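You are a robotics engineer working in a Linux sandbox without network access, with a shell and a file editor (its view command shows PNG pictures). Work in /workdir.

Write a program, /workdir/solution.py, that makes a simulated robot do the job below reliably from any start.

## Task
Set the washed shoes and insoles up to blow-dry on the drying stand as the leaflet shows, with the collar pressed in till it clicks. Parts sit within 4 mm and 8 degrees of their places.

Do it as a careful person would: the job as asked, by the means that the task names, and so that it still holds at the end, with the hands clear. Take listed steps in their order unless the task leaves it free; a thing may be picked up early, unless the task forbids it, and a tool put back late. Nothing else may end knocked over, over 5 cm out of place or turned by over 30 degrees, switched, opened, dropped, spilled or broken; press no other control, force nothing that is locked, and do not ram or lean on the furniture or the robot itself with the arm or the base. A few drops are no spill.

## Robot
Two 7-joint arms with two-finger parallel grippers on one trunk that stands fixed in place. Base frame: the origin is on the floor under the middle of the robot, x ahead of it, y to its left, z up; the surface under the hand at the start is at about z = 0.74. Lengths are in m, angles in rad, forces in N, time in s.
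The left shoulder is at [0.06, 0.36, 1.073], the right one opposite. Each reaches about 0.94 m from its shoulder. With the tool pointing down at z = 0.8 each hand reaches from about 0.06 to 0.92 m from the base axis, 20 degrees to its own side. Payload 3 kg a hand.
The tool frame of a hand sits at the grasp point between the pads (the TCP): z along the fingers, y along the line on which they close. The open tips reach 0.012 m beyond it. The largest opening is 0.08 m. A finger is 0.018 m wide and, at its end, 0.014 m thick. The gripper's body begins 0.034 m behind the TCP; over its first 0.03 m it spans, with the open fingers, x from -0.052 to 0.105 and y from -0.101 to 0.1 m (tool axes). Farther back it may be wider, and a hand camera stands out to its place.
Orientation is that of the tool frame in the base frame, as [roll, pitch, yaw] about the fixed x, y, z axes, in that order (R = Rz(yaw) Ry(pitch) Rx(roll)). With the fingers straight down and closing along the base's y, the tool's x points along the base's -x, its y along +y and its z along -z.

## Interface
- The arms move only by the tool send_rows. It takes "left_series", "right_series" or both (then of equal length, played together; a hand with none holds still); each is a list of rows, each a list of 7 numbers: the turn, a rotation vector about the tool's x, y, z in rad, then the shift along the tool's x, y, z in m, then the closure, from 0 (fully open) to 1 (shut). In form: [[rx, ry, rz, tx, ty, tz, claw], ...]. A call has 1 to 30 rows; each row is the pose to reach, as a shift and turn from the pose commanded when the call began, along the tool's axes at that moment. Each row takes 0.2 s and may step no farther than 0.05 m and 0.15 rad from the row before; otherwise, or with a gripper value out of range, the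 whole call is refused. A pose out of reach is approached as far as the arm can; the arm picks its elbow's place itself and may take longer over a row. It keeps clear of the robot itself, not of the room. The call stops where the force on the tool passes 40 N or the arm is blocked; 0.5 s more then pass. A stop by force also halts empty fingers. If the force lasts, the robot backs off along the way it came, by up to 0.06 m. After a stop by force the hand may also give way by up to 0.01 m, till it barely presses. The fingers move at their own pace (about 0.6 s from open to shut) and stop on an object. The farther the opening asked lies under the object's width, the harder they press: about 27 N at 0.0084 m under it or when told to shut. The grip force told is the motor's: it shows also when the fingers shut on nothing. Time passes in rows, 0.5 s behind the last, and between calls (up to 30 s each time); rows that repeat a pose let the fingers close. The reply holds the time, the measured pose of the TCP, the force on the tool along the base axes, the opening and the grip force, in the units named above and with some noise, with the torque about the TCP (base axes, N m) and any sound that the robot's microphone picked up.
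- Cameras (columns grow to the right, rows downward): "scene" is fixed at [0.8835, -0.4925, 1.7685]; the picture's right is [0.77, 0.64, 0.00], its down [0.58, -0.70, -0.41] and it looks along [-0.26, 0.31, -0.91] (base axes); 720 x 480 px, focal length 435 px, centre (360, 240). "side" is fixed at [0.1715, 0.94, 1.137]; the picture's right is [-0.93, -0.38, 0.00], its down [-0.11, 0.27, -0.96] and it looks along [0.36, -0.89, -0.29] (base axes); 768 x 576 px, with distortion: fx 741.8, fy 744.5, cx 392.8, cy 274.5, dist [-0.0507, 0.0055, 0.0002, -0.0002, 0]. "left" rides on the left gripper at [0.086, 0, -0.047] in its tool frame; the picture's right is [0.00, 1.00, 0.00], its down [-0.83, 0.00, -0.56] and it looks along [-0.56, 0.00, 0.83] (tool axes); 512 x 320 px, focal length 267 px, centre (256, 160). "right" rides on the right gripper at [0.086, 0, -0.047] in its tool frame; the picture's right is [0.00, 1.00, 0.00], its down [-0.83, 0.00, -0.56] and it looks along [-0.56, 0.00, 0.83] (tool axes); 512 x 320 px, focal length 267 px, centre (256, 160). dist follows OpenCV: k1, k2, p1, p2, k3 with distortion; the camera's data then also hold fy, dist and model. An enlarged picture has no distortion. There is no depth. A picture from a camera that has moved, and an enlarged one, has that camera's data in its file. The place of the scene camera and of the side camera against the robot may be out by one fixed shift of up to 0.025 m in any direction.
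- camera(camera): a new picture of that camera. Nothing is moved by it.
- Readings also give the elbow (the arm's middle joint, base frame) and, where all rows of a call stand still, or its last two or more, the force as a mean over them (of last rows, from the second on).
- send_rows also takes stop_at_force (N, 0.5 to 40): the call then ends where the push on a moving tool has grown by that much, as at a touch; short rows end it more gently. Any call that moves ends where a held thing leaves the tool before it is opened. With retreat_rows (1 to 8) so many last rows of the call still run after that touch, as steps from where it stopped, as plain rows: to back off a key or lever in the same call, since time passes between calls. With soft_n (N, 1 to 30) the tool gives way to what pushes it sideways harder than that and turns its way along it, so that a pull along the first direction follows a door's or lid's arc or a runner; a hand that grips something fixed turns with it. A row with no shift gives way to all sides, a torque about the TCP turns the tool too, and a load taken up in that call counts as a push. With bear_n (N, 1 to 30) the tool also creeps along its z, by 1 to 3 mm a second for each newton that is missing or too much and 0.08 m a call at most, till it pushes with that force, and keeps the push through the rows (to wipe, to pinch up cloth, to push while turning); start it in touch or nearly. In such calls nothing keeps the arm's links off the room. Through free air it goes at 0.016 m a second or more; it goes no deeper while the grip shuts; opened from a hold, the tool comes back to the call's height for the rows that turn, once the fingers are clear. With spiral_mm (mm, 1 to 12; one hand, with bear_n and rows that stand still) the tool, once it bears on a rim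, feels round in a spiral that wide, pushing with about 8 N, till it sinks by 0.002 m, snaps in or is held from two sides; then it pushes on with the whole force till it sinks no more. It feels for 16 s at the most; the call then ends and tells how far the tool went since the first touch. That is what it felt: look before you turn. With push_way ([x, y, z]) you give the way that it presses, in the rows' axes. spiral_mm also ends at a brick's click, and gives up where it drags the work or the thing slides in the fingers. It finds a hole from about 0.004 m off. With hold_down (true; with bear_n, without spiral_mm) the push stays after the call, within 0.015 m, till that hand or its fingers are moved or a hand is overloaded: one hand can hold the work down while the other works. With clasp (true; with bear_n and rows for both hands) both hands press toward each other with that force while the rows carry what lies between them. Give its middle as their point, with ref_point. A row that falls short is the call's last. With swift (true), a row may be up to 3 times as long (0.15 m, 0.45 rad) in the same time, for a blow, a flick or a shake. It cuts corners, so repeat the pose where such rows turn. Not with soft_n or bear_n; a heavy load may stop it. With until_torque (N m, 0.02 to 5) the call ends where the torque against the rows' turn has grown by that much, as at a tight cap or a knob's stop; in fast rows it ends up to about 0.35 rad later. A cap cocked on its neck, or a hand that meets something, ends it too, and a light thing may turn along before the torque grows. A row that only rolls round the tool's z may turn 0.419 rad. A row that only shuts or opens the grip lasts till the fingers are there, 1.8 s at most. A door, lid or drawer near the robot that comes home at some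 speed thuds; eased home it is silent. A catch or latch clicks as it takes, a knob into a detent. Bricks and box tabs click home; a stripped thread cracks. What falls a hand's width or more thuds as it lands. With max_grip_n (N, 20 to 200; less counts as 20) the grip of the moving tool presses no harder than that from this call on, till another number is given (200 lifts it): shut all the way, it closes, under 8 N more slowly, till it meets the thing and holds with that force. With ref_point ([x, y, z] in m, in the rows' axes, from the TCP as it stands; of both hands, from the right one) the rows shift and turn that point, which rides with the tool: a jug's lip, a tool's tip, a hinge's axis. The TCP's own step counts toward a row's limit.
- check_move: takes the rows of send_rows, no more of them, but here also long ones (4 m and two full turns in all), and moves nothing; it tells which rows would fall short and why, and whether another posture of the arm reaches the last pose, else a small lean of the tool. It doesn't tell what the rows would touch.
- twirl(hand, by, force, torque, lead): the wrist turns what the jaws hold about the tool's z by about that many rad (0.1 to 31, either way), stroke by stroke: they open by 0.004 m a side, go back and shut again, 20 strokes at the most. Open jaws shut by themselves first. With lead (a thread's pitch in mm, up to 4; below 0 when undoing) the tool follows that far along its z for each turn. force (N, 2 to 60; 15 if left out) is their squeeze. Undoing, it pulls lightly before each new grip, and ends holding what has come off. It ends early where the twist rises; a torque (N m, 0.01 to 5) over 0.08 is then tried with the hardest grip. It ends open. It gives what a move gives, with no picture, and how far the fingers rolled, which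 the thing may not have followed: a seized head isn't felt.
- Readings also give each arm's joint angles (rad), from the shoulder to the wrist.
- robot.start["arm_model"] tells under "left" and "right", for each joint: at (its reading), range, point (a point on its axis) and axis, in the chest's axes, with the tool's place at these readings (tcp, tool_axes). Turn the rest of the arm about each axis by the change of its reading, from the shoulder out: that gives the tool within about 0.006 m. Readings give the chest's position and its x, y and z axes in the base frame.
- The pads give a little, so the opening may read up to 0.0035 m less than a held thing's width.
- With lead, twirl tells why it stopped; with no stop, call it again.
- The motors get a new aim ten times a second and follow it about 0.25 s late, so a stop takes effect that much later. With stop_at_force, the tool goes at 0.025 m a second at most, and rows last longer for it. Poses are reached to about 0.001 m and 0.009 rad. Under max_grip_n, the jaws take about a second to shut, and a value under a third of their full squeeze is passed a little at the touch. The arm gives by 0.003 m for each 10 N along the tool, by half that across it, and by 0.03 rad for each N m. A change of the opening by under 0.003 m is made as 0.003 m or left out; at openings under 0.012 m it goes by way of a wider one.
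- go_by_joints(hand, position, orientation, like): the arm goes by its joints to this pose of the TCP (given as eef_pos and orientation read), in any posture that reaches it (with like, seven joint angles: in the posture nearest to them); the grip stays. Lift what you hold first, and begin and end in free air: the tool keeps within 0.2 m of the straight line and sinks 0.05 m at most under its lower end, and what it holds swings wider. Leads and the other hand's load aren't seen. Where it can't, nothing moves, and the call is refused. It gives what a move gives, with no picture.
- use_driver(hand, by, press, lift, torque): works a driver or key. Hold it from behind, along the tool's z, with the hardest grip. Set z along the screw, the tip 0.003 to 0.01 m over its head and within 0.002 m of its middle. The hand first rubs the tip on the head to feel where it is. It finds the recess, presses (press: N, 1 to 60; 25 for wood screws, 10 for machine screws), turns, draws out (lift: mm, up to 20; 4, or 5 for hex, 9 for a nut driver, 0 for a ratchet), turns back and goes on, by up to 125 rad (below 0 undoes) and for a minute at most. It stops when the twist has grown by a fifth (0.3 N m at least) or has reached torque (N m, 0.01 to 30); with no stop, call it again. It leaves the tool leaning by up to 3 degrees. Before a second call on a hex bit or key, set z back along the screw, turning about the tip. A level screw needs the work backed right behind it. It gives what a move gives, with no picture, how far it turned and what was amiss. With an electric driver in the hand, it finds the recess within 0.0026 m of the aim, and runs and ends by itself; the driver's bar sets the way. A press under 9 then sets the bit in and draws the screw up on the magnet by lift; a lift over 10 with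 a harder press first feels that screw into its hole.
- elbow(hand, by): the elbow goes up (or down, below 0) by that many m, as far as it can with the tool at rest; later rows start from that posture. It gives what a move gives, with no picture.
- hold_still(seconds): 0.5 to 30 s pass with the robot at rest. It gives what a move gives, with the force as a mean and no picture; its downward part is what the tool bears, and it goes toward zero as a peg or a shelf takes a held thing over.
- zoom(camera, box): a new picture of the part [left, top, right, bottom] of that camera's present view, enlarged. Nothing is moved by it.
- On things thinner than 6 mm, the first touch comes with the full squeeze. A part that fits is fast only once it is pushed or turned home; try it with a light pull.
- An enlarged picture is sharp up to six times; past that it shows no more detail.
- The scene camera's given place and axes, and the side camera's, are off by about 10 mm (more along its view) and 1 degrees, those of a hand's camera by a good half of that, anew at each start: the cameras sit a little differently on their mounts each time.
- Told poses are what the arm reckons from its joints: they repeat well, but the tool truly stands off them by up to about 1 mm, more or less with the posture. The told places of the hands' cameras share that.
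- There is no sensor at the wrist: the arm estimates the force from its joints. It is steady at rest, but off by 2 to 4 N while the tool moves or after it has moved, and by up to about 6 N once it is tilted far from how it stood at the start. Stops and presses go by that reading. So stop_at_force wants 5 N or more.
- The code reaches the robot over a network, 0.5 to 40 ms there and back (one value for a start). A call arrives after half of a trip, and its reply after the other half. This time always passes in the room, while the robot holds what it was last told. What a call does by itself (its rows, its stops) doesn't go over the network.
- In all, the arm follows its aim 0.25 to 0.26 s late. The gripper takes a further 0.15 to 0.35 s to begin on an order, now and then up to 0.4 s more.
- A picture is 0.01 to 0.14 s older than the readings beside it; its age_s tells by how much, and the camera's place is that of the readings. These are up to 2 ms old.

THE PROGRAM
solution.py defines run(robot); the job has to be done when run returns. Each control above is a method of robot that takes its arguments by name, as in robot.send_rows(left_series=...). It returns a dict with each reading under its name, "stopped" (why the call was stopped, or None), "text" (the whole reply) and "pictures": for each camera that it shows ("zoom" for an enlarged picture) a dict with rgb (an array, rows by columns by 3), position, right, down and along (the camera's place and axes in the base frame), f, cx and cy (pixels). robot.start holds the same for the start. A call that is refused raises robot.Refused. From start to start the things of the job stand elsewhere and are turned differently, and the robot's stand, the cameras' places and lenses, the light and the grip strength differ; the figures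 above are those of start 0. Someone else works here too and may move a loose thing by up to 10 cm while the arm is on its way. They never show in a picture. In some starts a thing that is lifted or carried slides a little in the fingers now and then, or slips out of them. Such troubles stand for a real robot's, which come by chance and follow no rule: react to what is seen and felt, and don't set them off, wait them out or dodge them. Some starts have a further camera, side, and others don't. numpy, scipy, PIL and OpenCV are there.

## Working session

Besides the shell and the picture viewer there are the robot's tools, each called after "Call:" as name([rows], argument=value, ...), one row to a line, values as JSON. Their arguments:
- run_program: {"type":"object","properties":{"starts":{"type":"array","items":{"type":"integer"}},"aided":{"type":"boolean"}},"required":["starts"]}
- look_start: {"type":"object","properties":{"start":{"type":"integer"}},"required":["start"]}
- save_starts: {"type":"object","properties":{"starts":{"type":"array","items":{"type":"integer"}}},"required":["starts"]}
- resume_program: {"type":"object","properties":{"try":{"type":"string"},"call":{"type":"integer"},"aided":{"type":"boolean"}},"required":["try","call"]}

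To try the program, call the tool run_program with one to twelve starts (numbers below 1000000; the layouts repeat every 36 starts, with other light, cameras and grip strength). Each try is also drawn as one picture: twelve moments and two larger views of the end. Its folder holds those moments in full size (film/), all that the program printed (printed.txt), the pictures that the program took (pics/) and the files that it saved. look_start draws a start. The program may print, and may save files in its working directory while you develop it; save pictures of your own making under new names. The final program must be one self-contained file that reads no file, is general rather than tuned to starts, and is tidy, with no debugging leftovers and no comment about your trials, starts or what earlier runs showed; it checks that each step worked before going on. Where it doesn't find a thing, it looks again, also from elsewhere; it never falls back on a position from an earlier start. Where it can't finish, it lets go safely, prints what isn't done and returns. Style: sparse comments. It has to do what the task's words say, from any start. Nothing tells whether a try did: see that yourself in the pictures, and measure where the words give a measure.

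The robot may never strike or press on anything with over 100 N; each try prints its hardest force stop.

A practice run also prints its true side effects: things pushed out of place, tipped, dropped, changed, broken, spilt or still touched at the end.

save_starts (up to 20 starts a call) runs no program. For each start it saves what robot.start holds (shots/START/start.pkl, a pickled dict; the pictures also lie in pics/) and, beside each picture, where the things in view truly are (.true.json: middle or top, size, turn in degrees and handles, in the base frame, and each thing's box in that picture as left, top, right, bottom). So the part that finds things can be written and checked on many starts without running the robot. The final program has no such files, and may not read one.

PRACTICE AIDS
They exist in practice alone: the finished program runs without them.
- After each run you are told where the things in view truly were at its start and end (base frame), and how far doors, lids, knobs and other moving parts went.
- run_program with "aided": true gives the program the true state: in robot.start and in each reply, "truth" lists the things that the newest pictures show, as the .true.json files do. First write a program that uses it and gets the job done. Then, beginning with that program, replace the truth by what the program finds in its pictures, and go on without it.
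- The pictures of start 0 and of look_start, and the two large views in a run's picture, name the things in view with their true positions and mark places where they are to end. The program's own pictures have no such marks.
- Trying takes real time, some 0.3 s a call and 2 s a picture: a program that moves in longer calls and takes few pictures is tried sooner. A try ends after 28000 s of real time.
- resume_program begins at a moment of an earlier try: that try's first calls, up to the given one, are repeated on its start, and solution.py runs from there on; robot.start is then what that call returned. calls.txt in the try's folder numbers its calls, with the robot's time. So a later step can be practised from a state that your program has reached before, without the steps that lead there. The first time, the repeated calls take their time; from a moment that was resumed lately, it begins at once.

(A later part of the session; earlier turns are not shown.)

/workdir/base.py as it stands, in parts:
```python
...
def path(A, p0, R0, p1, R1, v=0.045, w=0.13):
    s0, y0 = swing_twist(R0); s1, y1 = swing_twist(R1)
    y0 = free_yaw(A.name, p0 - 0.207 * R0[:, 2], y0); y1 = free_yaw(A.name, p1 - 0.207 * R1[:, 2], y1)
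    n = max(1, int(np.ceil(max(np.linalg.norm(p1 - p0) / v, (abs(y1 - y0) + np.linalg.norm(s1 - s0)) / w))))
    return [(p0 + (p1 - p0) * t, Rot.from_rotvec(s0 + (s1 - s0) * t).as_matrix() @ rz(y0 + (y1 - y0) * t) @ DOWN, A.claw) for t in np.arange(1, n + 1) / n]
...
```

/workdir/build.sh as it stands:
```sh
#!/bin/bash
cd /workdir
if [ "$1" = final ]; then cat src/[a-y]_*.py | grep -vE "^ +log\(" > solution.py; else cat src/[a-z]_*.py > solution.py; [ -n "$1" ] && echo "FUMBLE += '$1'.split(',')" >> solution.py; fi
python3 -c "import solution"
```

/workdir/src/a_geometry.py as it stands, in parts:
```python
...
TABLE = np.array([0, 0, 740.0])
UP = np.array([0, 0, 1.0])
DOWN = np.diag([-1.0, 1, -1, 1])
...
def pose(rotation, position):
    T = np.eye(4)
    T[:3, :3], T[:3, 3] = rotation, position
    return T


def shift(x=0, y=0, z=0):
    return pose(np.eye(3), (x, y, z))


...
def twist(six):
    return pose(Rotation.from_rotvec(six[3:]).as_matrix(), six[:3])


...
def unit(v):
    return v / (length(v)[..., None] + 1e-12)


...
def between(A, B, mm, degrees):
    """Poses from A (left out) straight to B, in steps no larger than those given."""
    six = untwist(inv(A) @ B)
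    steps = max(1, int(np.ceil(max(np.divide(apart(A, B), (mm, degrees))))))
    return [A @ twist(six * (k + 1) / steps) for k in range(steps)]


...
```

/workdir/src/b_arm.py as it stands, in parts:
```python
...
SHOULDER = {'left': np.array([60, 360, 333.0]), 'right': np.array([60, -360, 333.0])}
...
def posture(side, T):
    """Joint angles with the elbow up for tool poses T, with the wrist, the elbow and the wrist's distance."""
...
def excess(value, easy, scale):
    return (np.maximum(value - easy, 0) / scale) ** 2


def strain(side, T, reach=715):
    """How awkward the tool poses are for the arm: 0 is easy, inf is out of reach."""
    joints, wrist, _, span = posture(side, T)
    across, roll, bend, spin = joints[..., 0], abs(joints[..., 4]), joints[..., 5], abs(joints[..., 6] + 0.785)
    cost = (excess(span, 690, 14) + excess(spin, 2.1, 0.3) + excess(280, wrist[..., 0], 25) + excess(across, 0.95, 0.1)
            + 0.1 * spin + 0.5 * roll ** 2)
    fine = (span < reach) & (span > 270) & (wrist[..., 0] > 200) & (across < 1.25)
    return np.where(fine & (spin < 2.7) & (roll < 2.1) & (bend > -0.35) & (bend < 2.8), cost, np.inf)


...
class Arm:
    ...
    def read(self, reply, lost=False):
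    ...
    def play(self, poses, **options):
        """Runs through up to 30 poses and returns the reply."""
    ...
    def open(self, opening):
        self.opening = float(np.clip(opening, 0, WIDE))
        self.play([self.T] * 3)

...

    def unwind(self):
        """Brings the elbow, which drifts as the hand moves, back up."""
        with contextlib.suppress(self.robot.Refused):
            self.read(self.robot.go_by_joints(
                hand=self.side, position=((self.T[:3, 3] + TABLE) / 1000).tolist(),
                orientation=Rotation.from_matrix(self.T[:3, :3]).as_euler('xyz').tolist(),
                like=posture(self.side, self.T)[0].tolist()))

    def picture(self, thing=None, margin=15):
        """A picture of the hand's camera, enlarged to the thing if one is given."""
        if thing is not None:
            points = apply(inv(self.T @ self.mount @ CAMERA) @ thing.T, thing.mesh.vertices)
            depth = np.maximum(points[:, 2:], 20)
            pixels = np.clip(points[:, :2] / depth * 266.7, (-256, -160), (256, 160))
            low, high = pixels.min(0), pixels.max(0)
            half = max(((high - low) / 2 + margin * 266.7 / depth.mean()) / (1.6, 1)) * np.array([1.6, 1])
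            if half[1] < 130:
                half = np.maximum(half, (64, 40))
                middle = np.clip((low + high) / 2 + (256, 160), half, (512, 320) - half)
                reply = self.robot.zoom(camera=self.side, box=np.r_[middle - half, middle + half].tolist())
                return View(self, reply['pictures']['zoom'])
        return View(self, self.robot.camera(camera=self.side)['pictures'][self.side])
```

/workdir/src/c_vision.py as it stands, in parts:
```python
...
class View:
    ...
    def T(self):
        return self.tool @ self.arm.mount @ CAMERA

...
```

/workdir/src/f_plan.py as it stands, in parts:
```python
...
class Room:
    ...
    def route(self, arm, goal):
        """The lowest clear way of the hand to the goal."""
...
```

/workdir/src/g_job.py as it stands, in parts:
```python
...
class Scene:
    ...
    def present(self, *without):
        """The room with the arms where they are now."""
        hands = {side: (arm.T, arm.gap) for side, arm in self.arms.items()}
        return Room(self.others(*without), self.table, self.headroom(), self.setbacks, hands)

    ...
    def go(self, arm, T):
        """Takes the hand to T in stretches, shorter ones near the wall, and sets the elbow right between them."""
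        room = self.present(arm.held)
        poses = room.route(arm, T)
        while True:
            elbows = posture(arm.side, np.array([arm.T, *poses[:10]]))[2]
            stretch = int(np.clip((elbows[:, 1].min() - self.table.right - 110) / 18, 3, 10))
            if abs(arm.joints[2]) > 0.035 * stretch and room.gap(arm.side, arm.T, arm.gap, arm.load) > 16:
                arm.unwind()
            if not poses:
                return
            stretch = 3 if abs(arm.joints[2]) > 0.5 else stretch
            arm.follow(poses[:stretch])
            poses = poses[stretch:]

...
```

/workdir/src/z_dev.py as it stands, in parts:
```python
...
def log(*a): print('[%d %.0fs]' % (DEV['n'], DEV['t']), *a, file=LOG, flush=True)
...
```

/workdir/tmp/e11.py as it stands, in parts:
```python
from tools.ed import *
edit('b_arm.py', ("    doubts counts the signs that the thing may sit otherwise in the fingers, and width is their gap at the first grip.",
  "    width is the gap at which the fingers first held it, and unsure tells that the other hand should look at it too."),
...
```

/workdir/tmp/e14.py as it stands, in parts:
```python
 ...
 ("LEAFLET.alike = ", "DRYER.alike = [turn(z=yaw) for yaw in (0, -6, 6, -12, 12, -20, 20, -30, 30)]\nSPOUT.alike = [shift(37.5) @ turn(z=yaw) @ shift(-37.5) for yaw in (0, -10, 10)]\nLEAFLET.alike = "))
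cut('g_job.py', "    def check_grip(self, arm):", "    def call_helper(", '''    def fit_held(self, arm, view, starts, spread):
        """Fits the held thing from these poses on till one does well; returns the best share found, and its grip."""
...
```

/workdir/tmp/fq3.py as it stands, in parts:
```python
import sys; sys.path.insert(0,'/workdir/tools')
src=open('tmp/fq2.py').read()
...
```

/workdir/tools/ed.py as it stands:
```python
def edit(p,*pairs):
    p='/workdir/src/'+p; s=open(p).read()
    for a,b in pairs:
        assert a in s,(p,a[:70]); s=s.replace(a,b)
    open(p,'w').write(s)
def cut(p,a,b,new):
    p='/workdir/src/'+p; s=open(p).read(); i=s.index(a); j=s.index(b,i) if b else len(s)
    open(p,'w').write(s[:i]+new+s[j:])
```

```bash
cd /workdir && sed -n 400,535p runs/073_start232/log.txt | cut -c1-230
```

```text
[756 1161s] find dryer 1.22 [ 489.3 -147.4   79.2  116.8    9.7 -125.3]
[766 1179s]  fit stand 3 q 0.80 [ 642.8 -112.8   -0.     0.     0.   175. ] moved 0.2 0.1
[766 1179s]  fit shoe 3 q 0.80 [705.1 -74.   12.    0.    0.  175.4] moved 1.8 0.2
[766 1179s]  fit insole 2 q 0.60 [711.3 -31.8  15.7  26.1  -1.  179.2] moved 1.8 4.9
[766 1179s]  fit insole 2 q 0.80 [711.5 -30.1  15.1  20.7  -0.5 178. ] moved 1.8 5.6
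[766 1179s]  fit insole 3 q 0.73 [ 692.3 -219.5   12.1    4.3   -0.   174.9] moved 0.7 0.3
[766 1179s]  fit spout 3 q 0.79 [615.4 -67.3  54.4  -0.6  -4.4 172.6] moved 1.7 2.6
[766 1179s]  fit collar 2 q 0.89 [ 510.1 -101.4   34.    -0.    -0.    10. ] moved 1.2 0.0
[766 1179s]  fit shoe 3 q 0.72 [ 698.7 -161.7   12.     0.     0.   175.7] moved 1.5 1.0
[766 1179s]  fit spout 3 q 0.82 [ 608.4 -153.1   54.6   -1.1   -4.3  177. ] moved 0.9 1.0
[766 1179s] plan insole 18.8 1 Stop
[769 1192s]   unwind right None [ 0.64  0.1  -0.41  2.05  0.05  0.99 -0.97] -> [ 0.26  0.1  -0.02  2.05  0.    0.99 -0.94] off 0.8
[772 1198s] TAKE left insole grasp [10.  0. 39.  0.  0.  0.] opening 11 tool [702.3 -15.9  51.7  20.7  -0.5 178. ]
[776 1205s]  fit insole 1 q 0.53 [710.6 -29.8  15.1  20.7  -0.5 177.6] moved 0.9 0.4
[776 1205s]  fit insole 1 q 0.63 [798.9 -41.2  15.1  20.7  -0.5 176. ] moved 95.6 1.7
[776 1205s] plan insole 24.3 1 Stop
[776 1205s] TAKE left insole grasp [ 30.   0.  48.   0.  15. 180.] opening 11 tool [702.4 -18.1  60.3 -21.4  14.5  -9.2]
[780 1216s]   unwind left None [ 0.59  1.04 -0.38  0.99  0.75  1.4   0.01] -> [0.37 1.01 0.03 1.01 0.41 1.31 0.13] off 0.2
[781 1216s]  fit insole 1 q 0.59 [729.5 -35.8  15.1  20.7  -0.5 178.3] moved 1.8 2.1
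[781 1216s]  fit insole 1 q 0.64 [725.2 -35.   15.1  20.7  -0.5 178.8] moved 0.9 0.5
[783 1218s]  fit insole 1 q 0.64 [728.7 -34.8  15.1  20.7  -0.5 179.2] moved 1.0 0.6
[785 1219s]  fit insole 1 q 0.62 [ 723.2  -33.5   15.1   20.7   -0.5 -179.7] moved 1.2 0.9
[785 1219s]  fit insole 1 q 0.67 [ 729.8  -32.3   15.1   20.7   -0.5 -178.6] moved 6.8 1.1
[787 1220s]  fit insole 1 q 0.60 [ 733.6  -32.7   15.1   20.7   -0.5 -178.8] moved 3.8 0.3
[792 1227s]   rows {'stop_at_force': 9} F [2.6 1.1 3.3] gap 0.0115 STOP stopped in row 12 (left hand): FORCE []
[793 1228s]   open left 0 -> gap 7.6 F [1.1 9.4 3.7] q [0.41 1.04 0.04 1.14 0.44 1.1  0.16]
[794 1228s]  grip insole q 0.60 delta [ 0.  -1.7  0.   0.   0.  -0. ]
[794 1228s] PUT [711.7 -17.   18.8   9.    0.  175. ] tool [683.3  -4.9  68.2  -9.3  14.8  -7.4] F [1.1 9.4 3.7]
[797 1231s]  fit stand 1 q 0.66 [ 642.1 -113.    -0.     0.     0.   175.1] moved 0.8 0.0
[802 1239s]  fit stand 1 q 0.87 [ 641.3 -113.    -0.     0.     0.   175.1] moved 0.8 0.0
[802 1239s] across insole 0.43 [14.4  0.   6.  -0.  -3.5 -0. ] 
[807 1247s]  fit stand 1 q 0.65 [ 642.  -112.6   -0.     0.     0.   175.1] moved 0.8 0.1
[809 1247s]  fit stand 1 q 0.72 [ 641.6 -112.6   -0.     0.     0.   175.2] moved 0.4 0.0
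[809 1247s] across insole 0.58 [-3.2  0.  17.6  0.  25.9  0. ] 
[814 1258s]   rows {'stop_at_force': 6} F [2.3 0.5 1.6] gap 0.0036 STOP stopped in row 15 (left hand): FORCE []
[814 1258s] touch: left 16.1
[816 1258s]  fit stand 1 q 0.75 [ 641.6 -112.6   -0.     0.     0.   175.2] moved 0.1 0.0
[816 1258s] across insole 0.61 [-7.7  0.  26.1  0.  11.3 -0. ] 
[817 1258s]  fit stand 1 q 0.72 [ 641.8 -112.8   -0.     0.     0.   175.1] moved 0.4 0.1
[819 1258s]  fit stand 1 q 0.86 [ 641.5 -112.8   -0.     0.     0.   175. ] moved 0.4 0.0
[819 1258s] across insole 0.68 [-22.1   0.    2.5   0.    0.4   0. ] 
[821 1266s] touch: left -6.3
[822 1267s] MISHAP the insole does not go down into its place
[825 1274s]   unwind left None [ 0.15 -0.59 -0.45  2.45 -0.26  1.25 -1.71] -> [-0.38 -0.53  0.01  2.46  0.    1.21 -1.94] off 0.2
[835 1286s]  fit stand 3 q 0.78 [ 642.6 -113.    -0.     0.     0.   175. ] moved 1.1 0.1
[835 1286s]  fit shoe 3 q 0.66 [705.3 -74.3  12.    0.    0.  175.4] moved 0.6 0.2
[835 1286s]  fit spout 3 q 0.80 [616.4 -68.4  55.    0.3  -3.3 172. ] moved 1.5 1.5
[835 1286s]  fit collar 3 q 0.97 [ 510.8 -100.8   34.    -0.    -0.    10. ] moved 1.2 0.0
[835 1286s]  fit shoe 3 q 0.54 [ 698.6 -162.1   12.     0.     0.   174.7] moved 0.5 0.9
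[835 1286s]  fit spout 3 q 0.85 [ 608.6 -153.4   54.9    0.4   -3.8  176.8] moved 0.6 1.5
[835 1286s] plan insole 15.1 1 InHand
[840 1300s] PUT [711.7 -15.7  12.   -3.    0.  175. ] tool [654.5 -11.6  92.7   3.    3.3  -4.8] F [2.6 2.5 0.9]
[842 1305s]   unwind left None [-0.27 -0.15  0.46  2.37  0.08  0.95 -0.78] -> [ 0.19 -0.14  0.    2.37 -0.    0.94 -0.72] off 0.0
[845 1308s]  fit stand 1 q 0.62 [ 641.8 -112.6   -0.     0.     0.   175. ] moved 0.9 0.0
[848 1313s]   unwind right None [ 0.35 -0.15 -0.47  2.18  0.12  1.16  0.42] -> [-0.14 -0.14 -0.01  2.18  0.2   1.17  0.37] off 0.4
[851 1318s]  fit stand 1 q 0.85 [ 642.3 -112.6   -0.     0.     0.   175. ] moved 0.5 0.0
[851 1318s] across insole 0.11 [ 3.   0.  32.3  0.  44.6  0. ] 
[854 1323s]  fit stand 1 q 0.61 [ 642.1 -112.7   -0.     0.     0.   175.1] moved 0.2 0.1
[856 1323s]  fit stand 1 q 0.80 [ 641.8 -112.7   -0.     0.     0.   175.1] moved 0.4 0.0
[856 1323s] across insole 0.39 [ 7.2  0.  33.9 -0.   8.9 -0. ] 
[862 1336s] touch: left -1.7
[862 1336s] put: left -1.7
[863 1337s]   open left 15.9 -> gap 15.7 F [-0.7  1.3  2.1] q [ 0.52  0.81  0.06  1.48 -0.08  0.94  0.53]
[865 1339s]  fit stand 1 q 0.77 [ 642.1 -112.7   -0.     0.     0.   175. ] moved 0.3 0.1
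[867 1339s]  fit stand 1 q 0.84 [ 641.8 -112.7   -0.     0.     0.   175. ] moved 0.3 0.0
[867 1339s]  fit insole 2 q 0.53 [700.5 -14.3  12.   -2.7  -0.  172.8] moved 10.3 3.5
[867 1339s]  fit insole 2 q 0.76 [702.2 -14.7  12.   -4.9   0.  175. ] moved 8.6 0.1
[867 1339s] placed [ 8.6 -0.4  0.  -4.9  0.  -0.1] [8.6 4.9] 
[873 1355s]   unwind left None [-0.09  0.71  0.59  1.64  0.06  0.84 -1.5 ] -> [ 0.37  0.62  0.03  1.62  0.51  0.91 -1.76] off 0.7
[879 1363s]   unwind left None [ 1.29  0.47 -0.52  1.92  0.26  0.64  0.59] -> [ 0.8   0.41  0.    1.93 -0.12  0.63  0.84] off 0.7
[881 1364s]  fit stand 3 q 0.64 [ 642.3 -112.3   -0.     0.     0.   175.1] moved 0.7 0.0
[881 1364s]  fit dryer holder 2 q 0.97 [ 839.1 -340.1   -0.    -0.     0.  -179.7] moved 1.1 0.3
[881 1364s]  fit shoe 3 q 0.69 [705.3 -74.   12.    0.    0.  174.4] moved 0.6 1.1
[881 1364s]  fit insole 3 q 0.63 [701.  -15.   12.   -5.1   0.  174.9] moved 1.9 0.2
[881 1364s]  fit insole 3 q 0.70 [701.1 -15.2  12.   -4.3  -0.  175.2] moved 1.9 4.3
[881 1364s]  fit insole 2 q 0.80 [ 690.9 -220.3   12.     5.    -0.   174.8] moved 1.8 0.7
[881 1364s]  fit spout 3 q 0.75 [615.7 -67.4  54.2  -0.   -4.5 171.7] moved 0.9 1.3
[881 1364s]  fit collar 3 q 0.94 [ 511.  -101.2   34.    -0.    -0.    10.1] moved 1.0 0.0
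[881 1364s]  fit shoe 3 q 0.73 [ 699.4 -161.7   12.     0.     0.   174.5] moved 0.5 0.1
[881 1364s]  fit spout 3 q 0.78 [ 609.1 -153.    54.1    0.2   -4.   176.5] moved 1.1 0.5
[881 1364s] plan insole 26.8 1 Stop
[881 1364s] TAKE left insole grasp [-35.   0.  33.   0.   0.   0.] opening 20 tool [736.1 -16.9  45.    3.    0.  175.2]
[885 1389s]   unwind left None [ 0.18  0.99  0.52  1.16 -0.44  1.07 -2.41] -> [ 0.48  0.92  0.03  1.17  0.02  1.03 -2.62] off 0.5
[887 1390s]  fit insole 1 q 0.72 [701.2 -13.7  11.9  -5.   -0.  175.2] moved 1.5 0.7
[889 1391s]  fit insole 1 q 0.84 [701.2 -14.3  11.9  -5.2  -0.  175.3] moved 0.6 0.2
[895 1400s]   open left 0 -> gap 3.4 F [ 0.9 -1.   3.1] q [ 0.45  1.1   0.07  1.07 -0.02  0.94 -2.74]
[896 1400s]  grip insole q 0.92 delta [ 0.  -0.2 -0.  -0.   0.   0. ]
[896 1400s] PUT [711.2 -16.4  18.8   9.    0.  175.1] tool [746.5 -14.5  51.4   9.    0.  175.1] F [ 0.9 -1.   3.1]
[900 1402s]  fit stand 1 q 0.83 [ 642.7 -113.1   -0.     0.     0.   175.3] moved 1.0 0.2
[905 1410s]  fit stand 1 q 0.30 [ 643.  -113.4   -0.     0.     0.   175.4] moved 0.2 0.0
[905 1410s] across insole 0.79 [ 14.4   0.  -11.   -0.   -6.2   0. ] 
[910 1416s] touch: left 4.8
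[912 1416s]  fit stand 1 q 0.39 [ 643.2 -113.4   -0.     0.     0.   175.4] moved 0.2 0.0
[912 1416s] across insole 0.88 [  2.3   0.   11.7  -0.  -18.    0. ] 
[912 1416s] put: left -4.9
[913 1421s]   open left 15.6 -> gap 15.7 F [0.6 0.1 0.5] q [ 0.42  1.01  0.11  1.3  -0.01  0.66 -2.75]
[915 1424s]  fit stand 1 q 0.81 [ 642.1 -112.7   -0.     0.     0.   175.1] moved 1.3 0.3
[917 1424s]  fit stand 1 q 0.30 [ 641.8 -112.6   -0.     0.     0.   175.1] moved 0.3 0.0
[917 1424s]  fit insole 2 q 0.61 [712.6 -16.8  12.    0.7   0.  174.3] moved 2.2 1.0
[917 1424s]  fit insole 2 q 0.73 [711.3 -16.6  12.    5.4   0.  175.2] moved 0.8 0.4
[917 1424s] placed [-0.7  0.7  0.   5.4  0.   0.1] [1.1 5.4] 
[917 1424s] plan spout 12.3 1 Stop
[920 1430s] TAKE right spout grasp [  17.    0.   47.    0.    0. -180.] opening 40 tool [601.9 -65.8 102.4   0.    4.5  -8.3]
[923 1436s]  fit spout 1 q 0.76 [614.8 -67.9  54.2  -0.   -4.5 171.8] moved 0.2 0.1
[923 1436s]  fit spout 1 q 0.89 [615.9 -68.1  54.2  -0.   -4.5 171.8] moved 4.0 0.0
[925 1437s]  fit spout 1 q 0.87 [615.5 -67.9  54.2  -0.   -4.5 171.8] moved 0.4 0.0
[931 1445s]   open right 0 -> gap 20.7 F [-0.6 -0.6  2.5] q [ 0.77  0.58 -0.3   1.9   0.29  0.78  0.44]
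[932 1445s]  grip spout q 0.83 delta [ 0.5  0.1 -0.7 -0.2 -0.6  0.1]
[932 1445s] PUT [615.1 -66.2  56.    0.    0.  175.1] tool [598.7 -64.8 101.7  -0.2   0.6  -4.8] F [-0.6 -0.6  2.5]
[936 1448s]  fit stand 1 q 0.89 [ 642.5 -112.5   -0.     0.     0.   175. ] moved 0.8 0.1
[937 1448s] regrip 0.82 0.83 [-0.  -0.1  0.  -0.  -0.   0.4]
[942 1454s]   rows {'stop_at_force': 7} F [-0.7 -0.2  0. ] gap 0.0207 STOP stopped in row 2 (right hand): FORCE []
[942 1454s] touch: left 0.7
[943 1456s]   rows {'bear_n': 10} F [ 0.2 -0.8  9. ] gap 0.0207 STOP  []
[943 1456s] put: left 0.4
[944 1458s]   open right 32.7 -> gap 32.8 F [-0.3 -0.3 -0.6] q [ 0.79  0.56 -0.3   1.94  0.26  0.69  0.41]
[946 1460s]  fit stand 1 q 0.85 [ 642.4 -112.5   -0.     0.     0.   175. ] moved 0.1 0.0
[947 1460s]  fit spout 1 q 0.88 [616.5 -66.1  53.4   0.   -4.  175. ] moved 0.1 0.0
[947 1460s] placed [-0.1  0.   0.  -0.  -0.  -0. ] [0.1 0. ] 
[947 1460s] plan dryer 33.1 2 Stop
[947 1460s] TAKE right dryer grasp [  0.   0.  65. -80.  90.   0.] opening 69.5 tool [ 444.8 -109.9   50.3   20.8  -26.4  -40.2]
[953 1476s]  fit dryer 1 q 0.87 [ 488.3 -146.    79.2  116.8    9.7 -124.9] moved 1.7 0.4
[955 1478s]  fit dryer 1 q 0.85 [ 488.  -146.3   79.2  116.8    9.7 -125.1] moved 0.5 0.2
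[961 1486s]   open right 0 -> gap 51.5 F [ 1.   1.1 -2. ] q [ 0.71  0.36 -0.15  2.44 -2.12  0.29 -3.01]
[961 1486s] PUT [ 510.9 -101.1   46.    -0.     0.    40. ] tool [ 510.7 -100.6  111.  -120.    90.     0. ] F [ 1.   1.1 -2. ]
[964 1492s] REFUSED go_by_joints it found no way there; nothing moved
[965 1494s]   SHORT ['right hand out of reach, approached as far as the arm can: row 3 (row 3: joint 5, 6 at its end (1 is at the shoulder); short by 0.003 m and 0.122 rad)']
[966 1494s]   SHORT ['right hand out of reach, approached as far as the arm can: row 1 (row 1: joint 5, 6 at its end (1 is at the shoulder); short by 0.004 m and 0.105 rad)']
[966 1494s] MISHAP the right arm did not get there: out of reach
[966 1494s] plan dryer 31.3 2 InHand
[966 1494s] PUT [ 510.9 -101.1   46.    -0.     0.    70. ] tool [ 510.4 -100.8  111.  -150.    90.     0. ] F [-0.8  0.4 -2.6]
[967 1498s]   SHORT ['right hand out of reach, approached as far as the arm can: row 3 (row 3: joint 5, 6 at its end (1 is at the shoulder); short by 0.003 m and 0.105 rad)']
[967 1498s] MISHAP the right arm did not get there: out of reach
[967 1498s] plan dryer 32.1 2 InHand
[967 1498s] PUT [ 510.9 -101.1   62.    -0.    -0.    25. ] tool [ 510.8 -100.5  127.  -105.    90.     0. ] F [ 0.   0.7 -2.6]
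[968 1501s]   SHORT ['right hand out of reach, approached as far as the arm can: row 3 (row 3: joint 5, 6 at its end (1 is at the shoulder); short by 0.004 m and 0.105 rad)']
```

```bash
cd /workdir && grep -l "at its end" runs/0[4-7]*/log.txt | while read f; do echo "$f $(grep -c 'at its end' $f) $(grep -o 'joint [0-9, ]* at its end' $f | sort | uniq -c | tr '\n' ' ')"; done; echo; grep -c REFUSED runs/0[5-7]*/log.txt | grep -v ":0"; python3 - <<'E'
import re,glob,numpy as np
Q=[]
for f in glob.glob('/workdir/runs/0[5-7]*/log.txt'):
    for l in open(f):
        if 'unwind' in l or ' open ' in l:
            for m in re.findall(r'\[([-0-9. e]+)\]',l):
                v=m.split()
                if len(v)==7:
                    q=np.array(v,float); Q.append(q)
                    if abs(q[4])>1.9 or abs(q[6]+.785)>2.7: print(f[14:27],l.strip()[:170])
Q=np.array(Q); print(len(Q), np.percentile(abs(Q[:,4]),[50,90,99,99.9]))
E
```

```text
runs/040_start57/log.txt 1       1 joint 4 at its end 
runs/043_start54/log.txt 1       1 joint 6, 7 at its end 
runs/047_start42/log.txt 1       1 joint 2, 7 at its end 
runs/073_start232/log.txt 49      32 joint 5, 6 at its end      13 joint 5, 6, 7 at its end       4 joint 5, 7 at its end 

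runs/073_start232/log.txt:1
062_start151/ [774 1093s]   open left 0 -> gap 55.1 F [-2.6 -2.3 -0.5] q [ 0.93  0.87  0.17  1.56 -0.76  1.09  1.93]
060_start115/ [608 917s]   unwind right None [-0.13  0.27  0.19  2.44  2.    0.33 -2.83] -> [-0.13  0.27  0.19  2.44  2.    0.33 -2.83] off 0.1
060_start115/ [608 917s]   unwind right None [-0.13  0.27  0.19  2.44  2.    0.33 -2.83] -> [-0.13  0.27  0.19  2.44  2.    0.33 -2.83] off 0.1
060_start115/ [609 919s]   open right 80 -> gap 79.8 F [-0.8  0.1 -1.1] q [-0.13  0.27  0.19  2.44  2.    0.33 -2.83]
073_start232/ [961 1486s]   open right 0 -> gap 51.5 F [ 1.   1.1 -2. ] q [ 0.71  0.36 -0.15  2.44 -2.12  0.29 -3.01]
073_start232/ [977 1523s]   open right 65.2 -> gap 65.2 F [-0.5  0.5 -0.3] q [ 0.05  0.56  0.05  2.13 -2.85 -0.31 -3.66]
062_start150/ [934 1208s]   unwind right None [ 0.5   0.8  -0.41  1.67 -2.22  0.12  1.77] -> [ 0.18  0.73 -0.03  1.73 -2.16  0.29  1.49] off 0.5
062_start150/ [934 1208s]   unwind right None [ 0.5   0.8  -0.41  1.67 -2.22  0.12  1.77] -> [ 0.18  0.73 -0.03  1.73 -2.16  0.29  1.49] off 0.5
062_start150/ [935 1209s]   open right 80 -> gap 79.9 F [-2.4 -1.8 -2.3] q [ 0.18  0.73 -0.03  1.73 -2.16  0.29  1.5 ]
062_start150/ [1551 2157s]   open left 0 -> gap 55.1 F [-0.2  2.8 -1.5] q [ 0.61  0.69  0.18  2.09 -2.12  0.97 -0.58]
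062_start150/ [1591 2231s]   unwind right None [ 0.16  0.27  0.41  2.56  2.49  1.58 -0.92] -> [ 0.56  0.25  0.02  2.57  2.55  1.64 -0.86] off 0.3
062_start150/ [1591 2231s]   unwind right None [ 0.16  0.27  0.41  2.56  2.49  1.58 -0.92] -> [ 0.56  0.25  0.02  2.57  2.55  1.64 -0.86] off 0.3
061_start124/ [263 412s]   unwind left None [-0.21  0.65  0.47  1.91  2.03  0.38 -3.35] -> [ 0.24  0.58 -0.02  1.95  2.1   0.59 -3.19] off 0.5
061_start124/ [263 412s]   unwind left None [-0.21  0.65  0.47  1.91  2.03  0.38 -3.35] -> [ 0.24  0.58 -0.02  1.95  2.1   0.59 -3.19] off 0.5
061_start124/ [265 415s]   open left 80 -> gap 80.0 F [ 1.1 -2.3 -0.5] q [ 0.24  0.61 -0.03  1.93  2.13  0.59 -3.22]
060_start124/ [521 795s]   open right 0 -> gap 18.7 F [-1.7 -1.   1.7] q [-0.09  0.49 -0.1   2.39  2.14  0.66  0.41]
060_start116/ [605 892s]   open left 80 -> gap 79.7 F [-1.8  0.1  0.4] q [ 0.85  0.46  0.05  2.23 -1.96  0.64  0.9 ]
059_start115/ [1153 1838s]   open right 0 -> gap 18.5 F [ 0.3 -1.8  0.8] q [ 0.37  0.49  0.12  2.35  1.97 -0.04 -2.34]
10608 [0.2     0.6     1.3293  2.05751]
```

```bash
cd /workdir && cat > tmp/e1.py <<'E'
import sys; sys.path.insert(0,'/workdir/tools')
from ed import *
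edit('b_arm.py',
("""            + 0.1 * spin + 0.5 * roll ** 2)
""","""            + 0.1 * spin + 0.5 * roll ** 2 + excess(roll, 1.5, 0.2))
"""),
('''    def unwind(self):
        """Brings the elbow, which drifts as the hand moves, back up."""
        with contextlib.suppress(self.robot.Refused):
            self.read(self.robot.go_by_joints(
                hand=self.side, position=((self.T[:3, 3] + TABLE) / 1000).tolist(),
                orientation=Rotation.from_matrix(self.T[:3, :3]).as_euler('xyz').tolist(),
                like=posture(self.side, self.T)[0].tolist()))
''','''    def assume(self, T):
        """Goes by the joints, if it can, into the posture with the elbow up for the tool pose."""
        with contextlib.suppress(self.robot.Refused):
            self.read(self.robot.go_by_joints(
                hand=self.side, position=((T[:3, 3] + TABLE) / 1000).tolist(),
                orientation=Rotation.from_matrix(T[:3, :3]).as_euler('xyz').tolist(),
                like=posture(self.side, T)[0].tolist()))

    def untangle(self):
        """If the wrist has wound up to the end of a joint, rises clear of everything and straightens it there."""
        if max(abs(self.joints[4]), abs(self.joints[6] + 0.785)) < 2.8:
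            return
        for _ in range(12):
            if self.T[2, 3] < 370:
                self.play(between(self.T, shift(z=50) @ self.T, 10, 6), stop_at_force=15)
                log('  rise', self.T[:3, 3], self.joints)
        if self.T[2, 3] > 250:
            self.assume(shift(520, SHOULDER[self.side][1] / 2, 400) @ DOWN)
'''))
edit('g_job.py',
("""        room = self.present(arm.held)
        poses = room.route(arm, T)
""","""        arm.untangle()
        room = self.present(arm.held)
        poses = room.route(arm, T)
"""),
("arm.unwind()","arm.assume(arm.T)"))
E
python3 tmp/e1.py && ./build.sh && echo ok
```

```text
ok
```

Call:
resume_program(try="073_start232", call=979)

```text
start 232: the program ran to its end; ended at 1549 s after 26 calls; force stops 0; side effects: none; picture: runs/074_start232/film.png
truly, at the start (base frame, m): drying stand middle [0.642, -0.113, 0.761], turned 175.0 degrees; washed green shoe middle [0.522, 0.156, 0.774], turned 39.0 degrees; washed insole middle [0.82, 0.207, 0.782], turned -88.0 degrees; pipe joiner middle [0.753, -0.321, 0.771], turned -90.0 degrees; air spout middle [0.523, -0.327, 0.768], turned 61.0 degrees; washed green shoe middle [0.697, 0.285, 0.774], turned -88.0 degrees; washed insole middle [0.86, 0.209, 0.782], turned -88.0 degrees; pipe joiner middle [0.813, -0.425, 0.771], turned -36.0 degrees; air spout middle [0.658, -0.304, 0.768], turned 24.0 degrees; scent cartridge middle [0.668, -0.545, 0.751], turned 75.0 degrees; travel hair dryer middle [0.859, -0.524, 0.762], turned -55.0 degrees; dryer collar middle [0.655, -0.445, 0.76], turned -35.0 degrees; wooden insole holder middle [0.841, 0.208, 0.76], turned -88.0 degrees
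truly, at the end (base frame, m): drying stand middle [0.642, -0.113, 0.761], turned 175.0 degrees; washed green shoe middle [0.705, -0.074, 0.786], turned 175.0 degrees; washed insole middle [0.699, -0.013, 0.784], turned 175.0 degrees; pipe joiner middle [0.579, -0.063, 0.789], turned -98.0 degrees; air spout middle [0.618, -0.066, 0.822], turned 175.0 degrees; washed green shoe middle [0.698, -0.162, 0.786], turned 175.0 degrees; washed insole middle [0.692, -0.217, 0.784], turned 175.0 degrees; pipe joiner middle [0.571, -0.151, 0.789], turned -25.0 degrees; air spout middle [0.61, -0.152, 0.822], turned 178.0 degrees; scent cartridge middle [0.51, -0.102, 0.769], turned -5.0 degrees; travel hair dryer middle [0.496, -0.314, 0.761], turned -73.0 degrees; dryer collar middle [0.511, -0.102, 0.794], turned -61.0 degrees; wooden dryer holder middle [0.838, -0.34, 0.758], turned -90.0 degrees
Cannot go on: the right arm did not get there: out of reach
Not in place: shoe, shoe, insole, insole, joiner, joiner, spout, spout, cartridge, collar, dryer
real 7 robot 1549 calls 26 q3 0.22
```

```bash
cd /workdir && cat runs/074_start232/log.txt | cut -c1-250; tail -30 runs/074_start232/calls.txt
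```

```text
[1 1529s]   SHORT ['right hand out of reach, approached as far as the arm can: row 1 (row 1: joint 5, 6, 7 at its end (1 is at the shoulder); short by 0.006 m and 0.0 rad)']
[1 1529s]   rise [ 463.9 -284.7  180.6] [ 0.17  0.19 -0.1   2.23 -2.87 -0.56 -3.62]
[2 1530s]   SHORT ['right hand out of reach, approached as far as the arm can: row 2 (row 2: joint 5, 6, 7 at its end (1 is at the shoulder); short by 0.011 m and 0.017 rad)']
[2 1530s]   rise [ 462.5 -284.7  186.9] [ 0.2   0.17 -0.12  2.23 -2.88 -0.57 -3.6 ]
[3 1531s]   SHORT ['right hand out of reach, approached as far as the arm can: row 1 (row 1: joint 5, 6, 7 at its end (1 is at the shoulder); short by 0.006 m and 0.0 rad)']
[3 1531s]   rise [ 462.2 -284.8  190. ] [ 0.2   0.15 -0.13  2.24 -2.87 -0.56 -3.62]
[4 1532s]   SHORT ['right hand out of reach, approached as far as the arm can: row 1 (row 1: joint 5, 6, 7 at its end (1 is at the shoulder); short by 0.005 m and 0.0 rad)']
[4 1532s]   rise [ 461.5 -284.8  193.4] [ 0.2   0.15 -0.13  2.24 -2.87 -0.57 -3.61]
[5 1532s]   SHORT ['right hand out of reach, approached as far as the arm can: row 1 (row 1: joint 5, 6, 7 at its end (1 is at the shoulder); short by 0.005 m and 0.0 rad)']
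[5 1532s]   rise [ 460.6 -284.4  196.9] [ 0.23  0.14 -0.15  2.25 -2.88 -0.57 -3.6 ]
[6 1533s]   SHORT ['right hand out of reach, approached as far as the arm can: row 1 (row 1: joint 5, 6, 7 at its end (1 is at the shoulder); short by 0.007 m and 0.0 rad)']
[6 1533s]   rise [ 460.8 -285.2  199.1] [ 0.22  0.13 -0.15  2.25 -2.86 -0.57 -3.62]
[7 1534s]   SHORT ['right hand out of reach, approached as far as the arm can: row 1 (row 1: joint 5, 6, 7 at its end (1 is at the shoulder); short by 0.005 m and 0.0 rad)']
[7 1534s]   rise [ 460.5 -285.   202.4] [ 0.22  0.12 -0.15  2.25 -2.87 -0.57 -3.61]
[8 1534s]   SHORT ['right hand out of reach, approached as far as the arm can: row 1 (row 1: joint 5, 6, 7 at its end (1 is at the shoulder); short by 0.007 m and 0.0 rad)']
[8 1534s]   rise [ 459.9 -285.   205.3] [ 0.23  0.11 -0.16  2.25 -2.88 -0.58 -3.6 ]
[9 1535s]   SHORT ['right hand out of reach, approached as far as the arm can: row 1 (row 1: joint 5, 6, 7 at its end (1 is at the shoulder); short by 0.007 m and 0.0 rad)']
[9 1535s]   rise [ 459.3 -284.8  207.2] [ 0.22  0.1  -0.16  2.26 -2.87 -0.57 -3.62]
[10 1536s]   SHORT ['right hand out of reach, approached as far as the arm can: row 1 (row 1: joint 5, 6, 7 at its end (1 is at the shoulder); short by 0.007 m and 0.0 rad)']
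[10 1536s]   rise [ 458.8 -285.   210.6] [ 0.24  0.09 -0.17  2.27 -2.88 -0.57 -3.61]
[11 1537s]   SHORT ['right hand out of reach, approached as far as the arm can: row 1 (row 1: joint 5, 6, 7 at its end (1 is at the shoulder); short by 0.007 m and 0.0 rad)']
[11 1537s]   rise [ 459.  -284.7  212.9] [ 0.26  0.08 -0.19  2.27 -2.88 -0.57 -3.6 ]
[12 1538s]   SHORT ['right hand out of reach, approached as far as the arm can: row 1 (row 1: joint 5, 6, 7 at its end (1 is at the shoulder); short by 0.007 m and 0.0 rad)']
[12 1538s]   rise [ 458.2 -284.6  215.7] [ 0.28  0.07 -0.21  2.28 -2.87 -0.56 -3.62]
[13 1539s]   SHORT ['right hand out of reach, approached as far as the arm can: row 2 (row 2: joint 5, 6, 7 at its end (1 is at the shoulder); short by 0.017 m and 0.0 rad)']
[14 1540s]   SHORT ['right hand out of reach, approached as far as the arm can: row 1 (row 1: joint 5, 6, 7 at its end (1 is at the shoulder); short by 0.007 m and 0.0 rad)']
[14 1540s]   rise [ 459.7 -284.   218.6] [ 0.28  0.07 -0.21  2.27 -2.87 -0.57 -3.61]
[15 1540s]   SHORT ['right hand out of reach, approached as far as the arm can: row 1 (row 1: joint 5, 6, 7 at its end (1 is at the shoulder); short by 0.007 m and 0.0 rad)']
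[15 1540s]   rise [ 458.6 -283.8  220.6] [ 0.28  0.06 -0.21  2.28 -2.87 -0.56 -3.62]
[16 1541s]   SHORT ['right hand out of reach, approached as far as the arm can: row 1 (row 1: joint 5, 6, 7 at its end (1 is at the shoulder); short by 0.005 m and 0.0 rad)']
[16 1541s]   rise [ 458.4 -283.6  224.3] [ 0.28  0.05 -0.21  2.28 -2.87 -0.57 -3.61]
[17 1542s]   SHORT ['right hand out of reach, approached as far as the arm can: row 1 (row 1: joint 5, 6, 7 at its end (1 is at the shoulder); short by 0.01 m and 0.0 rad)']
[17 1542s]   rise [ 458.3 -283.7  224.1] [ 0.28  0.05 -0.21  2.28 -2.87 -0.57 -3.61]
[18 1543s]   SHORT ['right hand out of reach, approached as far as the arm can: row 1 (row 1: joint 5, 6, 7 at its end (1 is at the shoulder); short by 0.009 m and 0.0 rad)']
[18 1543s]   rise [ 458.3 -283.9  224.9] [ 0.28  0.05 -0.21  2.28 -2.88 -0.58 -3.61]
[19 1543s]   SHORT ['right hand out of reach, approached as far as the arm can: row 1 (row 1: joint 5, 6, 7 at its end (1 is at the shoulder); short by 0.01 m and 0.0 rad)']
[19 1543s]   rise [ 458.2 -283.9  224.8] [ 0.28  0.05 -0.21  2.28 -2.88 -0.58 -3.61]
[20 1544s]   SHORT ['right hand out of reach, approached as far as the arm can: row 1 (row 1: joint 5, 6, 7 at its end (1 is at the shoulder); short by 0.01 m and 0.0 rad)']
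[20 1544s]   rise [ 458.2 -283.9  224.8] [ 0.28  0.05 -0.21  2.28 -2.88 -0.58 -3.61]
[21 1545s]   SHORT ['right hand out of reach, approached as far as the arm can: row 1 (row 1: joint 5, 6, 7 at its end (1 is at the shoulder); short by 0.01 m and 0.0 rad)']
[21 1545s]   rise [ 458.2 -283.9  224.8] [ 0.28  0.05 -0.21  2.28 -2.88 -0.58 -3.61]
[22 1546s]   SHORT ['right hand out of reach, approached as far as the arm can: row 1 (row 1: joint 5, 6, 7 at its end (1 is at the shoulder); short by 0.01 m and 0.0 rad)']
[22 1546s]   rise [ 458.2 -283.9  224.8] [ 0.28  0.05 -0.21  2.28 -2.88 -0.58 -3.61]
[23 1546s]   SHORT ['right hand out of reach, approached as far as the arm can: row 1 (row 1: joint 5, 6, 7 at its end (1 is at the shoulder); short by 0.01 m and 0.0 rad)']
[23 1546s]   rise [ 458.2 -283.9  224.8] [ 0.28  0.05 -0.21  2.28 -2.88 -0.58 -3.61]
[24 1547s]   SHORT ['right hand out of reach, approached as far as the arm can: row 1 (row 1: joint 5, 6, 7 at its end (1 is at the shoulder); short by 0.01 m and 0.0 rad)']
[24 1547s]   rise [ 458.2 -283.9  224.8] [ 0.28  0.05 -0.21  2.28 -2.88 -0.58 -3.61]
[25 1548s]   SHORT ['right hand out of reach, approached as far as the arm can: row 1 (row 1: joint 5, 6, 7 at its end (1 is at the shoulder); short by 0.01 m and 0.0 rad)']
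[25 1548s]   rise [ 458.2 -283.9  224.8] [ 0.28  0.05 -0.21  2.28 -2.88 -0.58 -3.61]
[26 1549s]   SHORT ['right hand out of reach, approached as far as the arm can: row 2 (row 2: joint 5, 6, 7 at its end (1 is at the shoulder); short by 0.021 m and 0.0 rad)']
976 1522.8 s send_rows
977 1525.3 s send_rows
978 1527.5 s send_rows
979 1528.3 s send_rows
980 1529.0 s send_rows
981 1530.1 s send_rows
982 1530.8 s send_rows
983 1531.6 s send_rows
984 1532.3 s send_rows
985 1533.0 s send_rows
986 1533.8 s send_rows
987 1534.5 s send_rows
988 1535.2 s send_rows
989 1536.0 s send_rows
990 1536.7 s send_rows
991 1537.5 s send_rows
992 1539.0 s send_rows
993 1539.8 s send_rows
994 1540.5 s send_rows
995 1541.2 s send_rows
996 1542.0 s send_rows
997 1542.7 s send_rows
998 1543.4 s send_rows
999 1544.2 s send_rows
1000 1544.9 s send_rows
1001 1545.6 s send_rows
1002 1546.4 s send_rows
1003 1547.1 s send_rows
1004 1547.8 s send_rows
1005 1549.2 s send_rows
```

```bash
cd /workdir && grep -n "def twist" -A8 src/a_geometry.py; grep -n "def between" -A10 src/a_geometry.py; cat > tmp/e1.py <<'E'
import sys; sys.path.insert(0,'/workdir/tools')
from ed import *
cut('b_arm.py','    def untangle(self):','    def picture(', '''    def untangle(self):
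        """If the wrist has wound up to the end of a joint, lifts the arm from the shoulder and straightens it aloft."""
        if max(abs(self.joints[4]), abs(self.joints[6] + 0.785)) < 2.8:
            return
        shoulder = SHOULDER[self.side]
        axis = unit(np.cross(self.T[:3, 3] - shoulder, UP))
        swing = shift(*shoulder) @ twist(np.r_[0, 0, 0, 0.09 * axis]) @ shift(*-shoulder)
        for _ in range(15):
            if self.T[2, 3] < 370:
                self.play(between(self.T, swing @ self.T, 10, 6), stop_at_force=15)
                log('  rise', self.T[:3, 3], self.joints)
        if self.T[2, 3] > 250:
            self.assume(shift(520, shoulder[1] / 2, 400) @ DOWN)

''')
E
python3 tmp/e1.py && ./build.sh && echo ok
```

```text
59:def twist(six):
60-    return pose(Rotation.from_rotvec(six[3:]).as_matrix(), six[:3])
61-
62-
63-def untwist(T):
64-    return np.r_[T[:3, 3], Rotation.from_matrix(T[:3, :3]).as_rotvec()]
65-
66-
67-inv = np.linalg.inv
100:def between(A, B, mm, degrees):
101-    """Poses from A (left out) straight to B, in steps no larger than those given."""
102-    six = untwist(inv(A) @ B)
103-    steps = max(1, int(np.ceil(max(np.divide(apart(A, B), (mm, degrees))))))
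104-    return [A @ twist(six * (k + 1) / steps) for k in range(steps)]
105-
106-
107-# ---------------------------------------------------------------- shapes
108-
109-class Mesh:
110-    """Quads lofted through rings of points; each quad has a colour letter."""
ok
```

Call:
resume_program(try="073_start232", call=979)

```text
start 232: the program ran to its end; ended at 1821 s after 148 calls; force stops 0; side effects: none; picture: runs/075_start232/film.png
truly, at the start (base frame, m): drying stand middle [0.642, -0.113, 0.761], turned 175.0 degrees; washed green shoe middle [0.522, 0.156, 0.774], turned 39.0 degrees; washed insole middle [0.82, 0.207, 0.782], turned -88.0 degrees; pipe joiner middle [0.753, -0.321, 0.771], turned -90.0 degrees; air spout middle [0.523, -0.327, 0.768], turned 61.0 degrees; washed green shoe middle [0.697, 0.285, 0.774], turned -88.0 degrees; washed insole middle [0.86, 0.209, 0.782], turned -88.0 degrees; pipe joiner middle [0.813, -0.425, 0.771], turned -36.0 degrees; air spout middle [0.658, -0.304, 0.768], turned 24.0 degrees; scent cartridge middle [0.668, -0.545, 0.751], turned 75.0 degrees; travel hair dryer middle [0.859, -0.524, 0.762], turned -55.0 degrees; dryer collar middle [0.655, -0.445, 0.76], turned -35.0 degrees; wooden insole holder middle [0.841, 0.208, 0.76], turned -88.0 degrees
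truly, at the end (base frame, m): drying stand middle [0.642, -0.113, 0.761], turned 175.0 degrees; washed green shoe middle [0.705, -0.074, 0.786], turned 175.0 degrees; washed insole middle [0.699, -0.013, 0.784], turned 175.0 degrees; pipe joiner middle [0.579, -0.063, 0.789], turned -98.0 degrees; air spout middle [0.618, -0.066, 0.822], turned 175.0 degrees; washed green shoe middle [0.698, -0.162, 0.786], turned 175.0 degrees; washed insole middle [0.692, -0.217, 0.784], turned 175.0 degrees; pipe joiner middle [0.571, -0.151, 0.789], turned -25.0 degrees; air spout middle [0.61, -0.152, 0.822], turned 178.0 degrees; travel hair dryer middle [0.496, -0.314, 0.761], turned -73.0 degrees; dryer collar middle [0.511, -0.102, 0.794], turned -61.0 degrees
Cannot go on: the stand cannot be found
Not in place: shoe, shoe, insole, insole, joiner, joiner, spout, spout, cartridge, collar, dryer
real 118 robot 1821 calls 148 q3 0.42
```

```bash
cd /workdir && head -24 runs/075_start232/log.txt | cut -c1-250
```

```text
[1 1530s]   rise [ 475.8 -282.8  215.3] [ 0.17  0.11 -0.1   2.22 -2.87 -0.57 -3.62]
[2 1532s]   rise [ 485.3 -281.2  253.3] [ 0.16  0.02 -0.09  2.22 -2.87 -0.57 -3.62]
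[3 1533s]   SHORT ['right hand out of reach, approached as far as the arm can: row 1 (row 1: joint 5, 6, 7 at its end (1 is at the shoulder); short by 0.01 m and 0.017 rad)']
[3 1533s]   rise [ 485.3 -281.3  253.2] [ 0.16  0.02 -0.09  2.22 -2.87 -0.57 -3.62]
[4 1535s]   rise [ 490.1 -280.8  292.1] [ 0.16 -0.07 -0.09  2.22 -2.86 -0.57 -3.63]
[5 1538s]   rise [ 492.1 -280.3  332. ] [ 0.15 -0.15 -0.09  2.22 -2.87 -0.57 -3.62]
[6 1540s]   rise [ 490.7 -280.   371. ] [ 0.16 -0.25 -0.09  2.22 -2.85 -0.57 -3.64]
[7 1546s]   unwind right None [ 0.16 -0.25 -0.09  2.22 -2.85 -0.57 -3.64] -> [ 0.32 -0.2   0.05  2.12  0.01  1.23  0.36] off 0.4
[14 1554s]   unwind right None [ 0.02 -0.2  -0.11  2.17 -0.02  1.17  1.5 ] -> [-0.08 -0.2  -0.01  2.17 -0.    1.17  1.48] off 0.2
[35 1584s]   unwind right None [ 0.43  0.48 -0.37  1.49  0.18  1.21 -1.01] -> [ 0.14  0.46  0.    1.48 -0.01  1.2  -0.91] off 0.4
[41 1591s] find leaflet 1.11 [1017.7  -66.3    0.     0.     0.   -87.9]
[41 1591s] find stand -1 None
[41 1591s] find stand -1 None
[41 1591s] find stand -1 None
[41 1591s] find stand -1 None
[41 1591s] find stand -1 None
[41 1591s] find stand -1 None
[41 1591s] find dryer holder 1.46 [ 841.  -338.7    0.    -0.     0.  -180. ]
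[41 1591s] find insole rack 1.45 [840.  208.6  -0.   -0.    0.  -88.5]
[41 1591s] find shoe -1 None
[41 1591s] find shoe -1 None
[41 1591s] find insole 0.29 [818.7 208.8  10.   -1.6   0.  -87.8]
[41 1591s] find insole 0.29 [818.7 208.8  10.   -1.6   0.  -87.8]
[41 1591s] find spout -1 None
```

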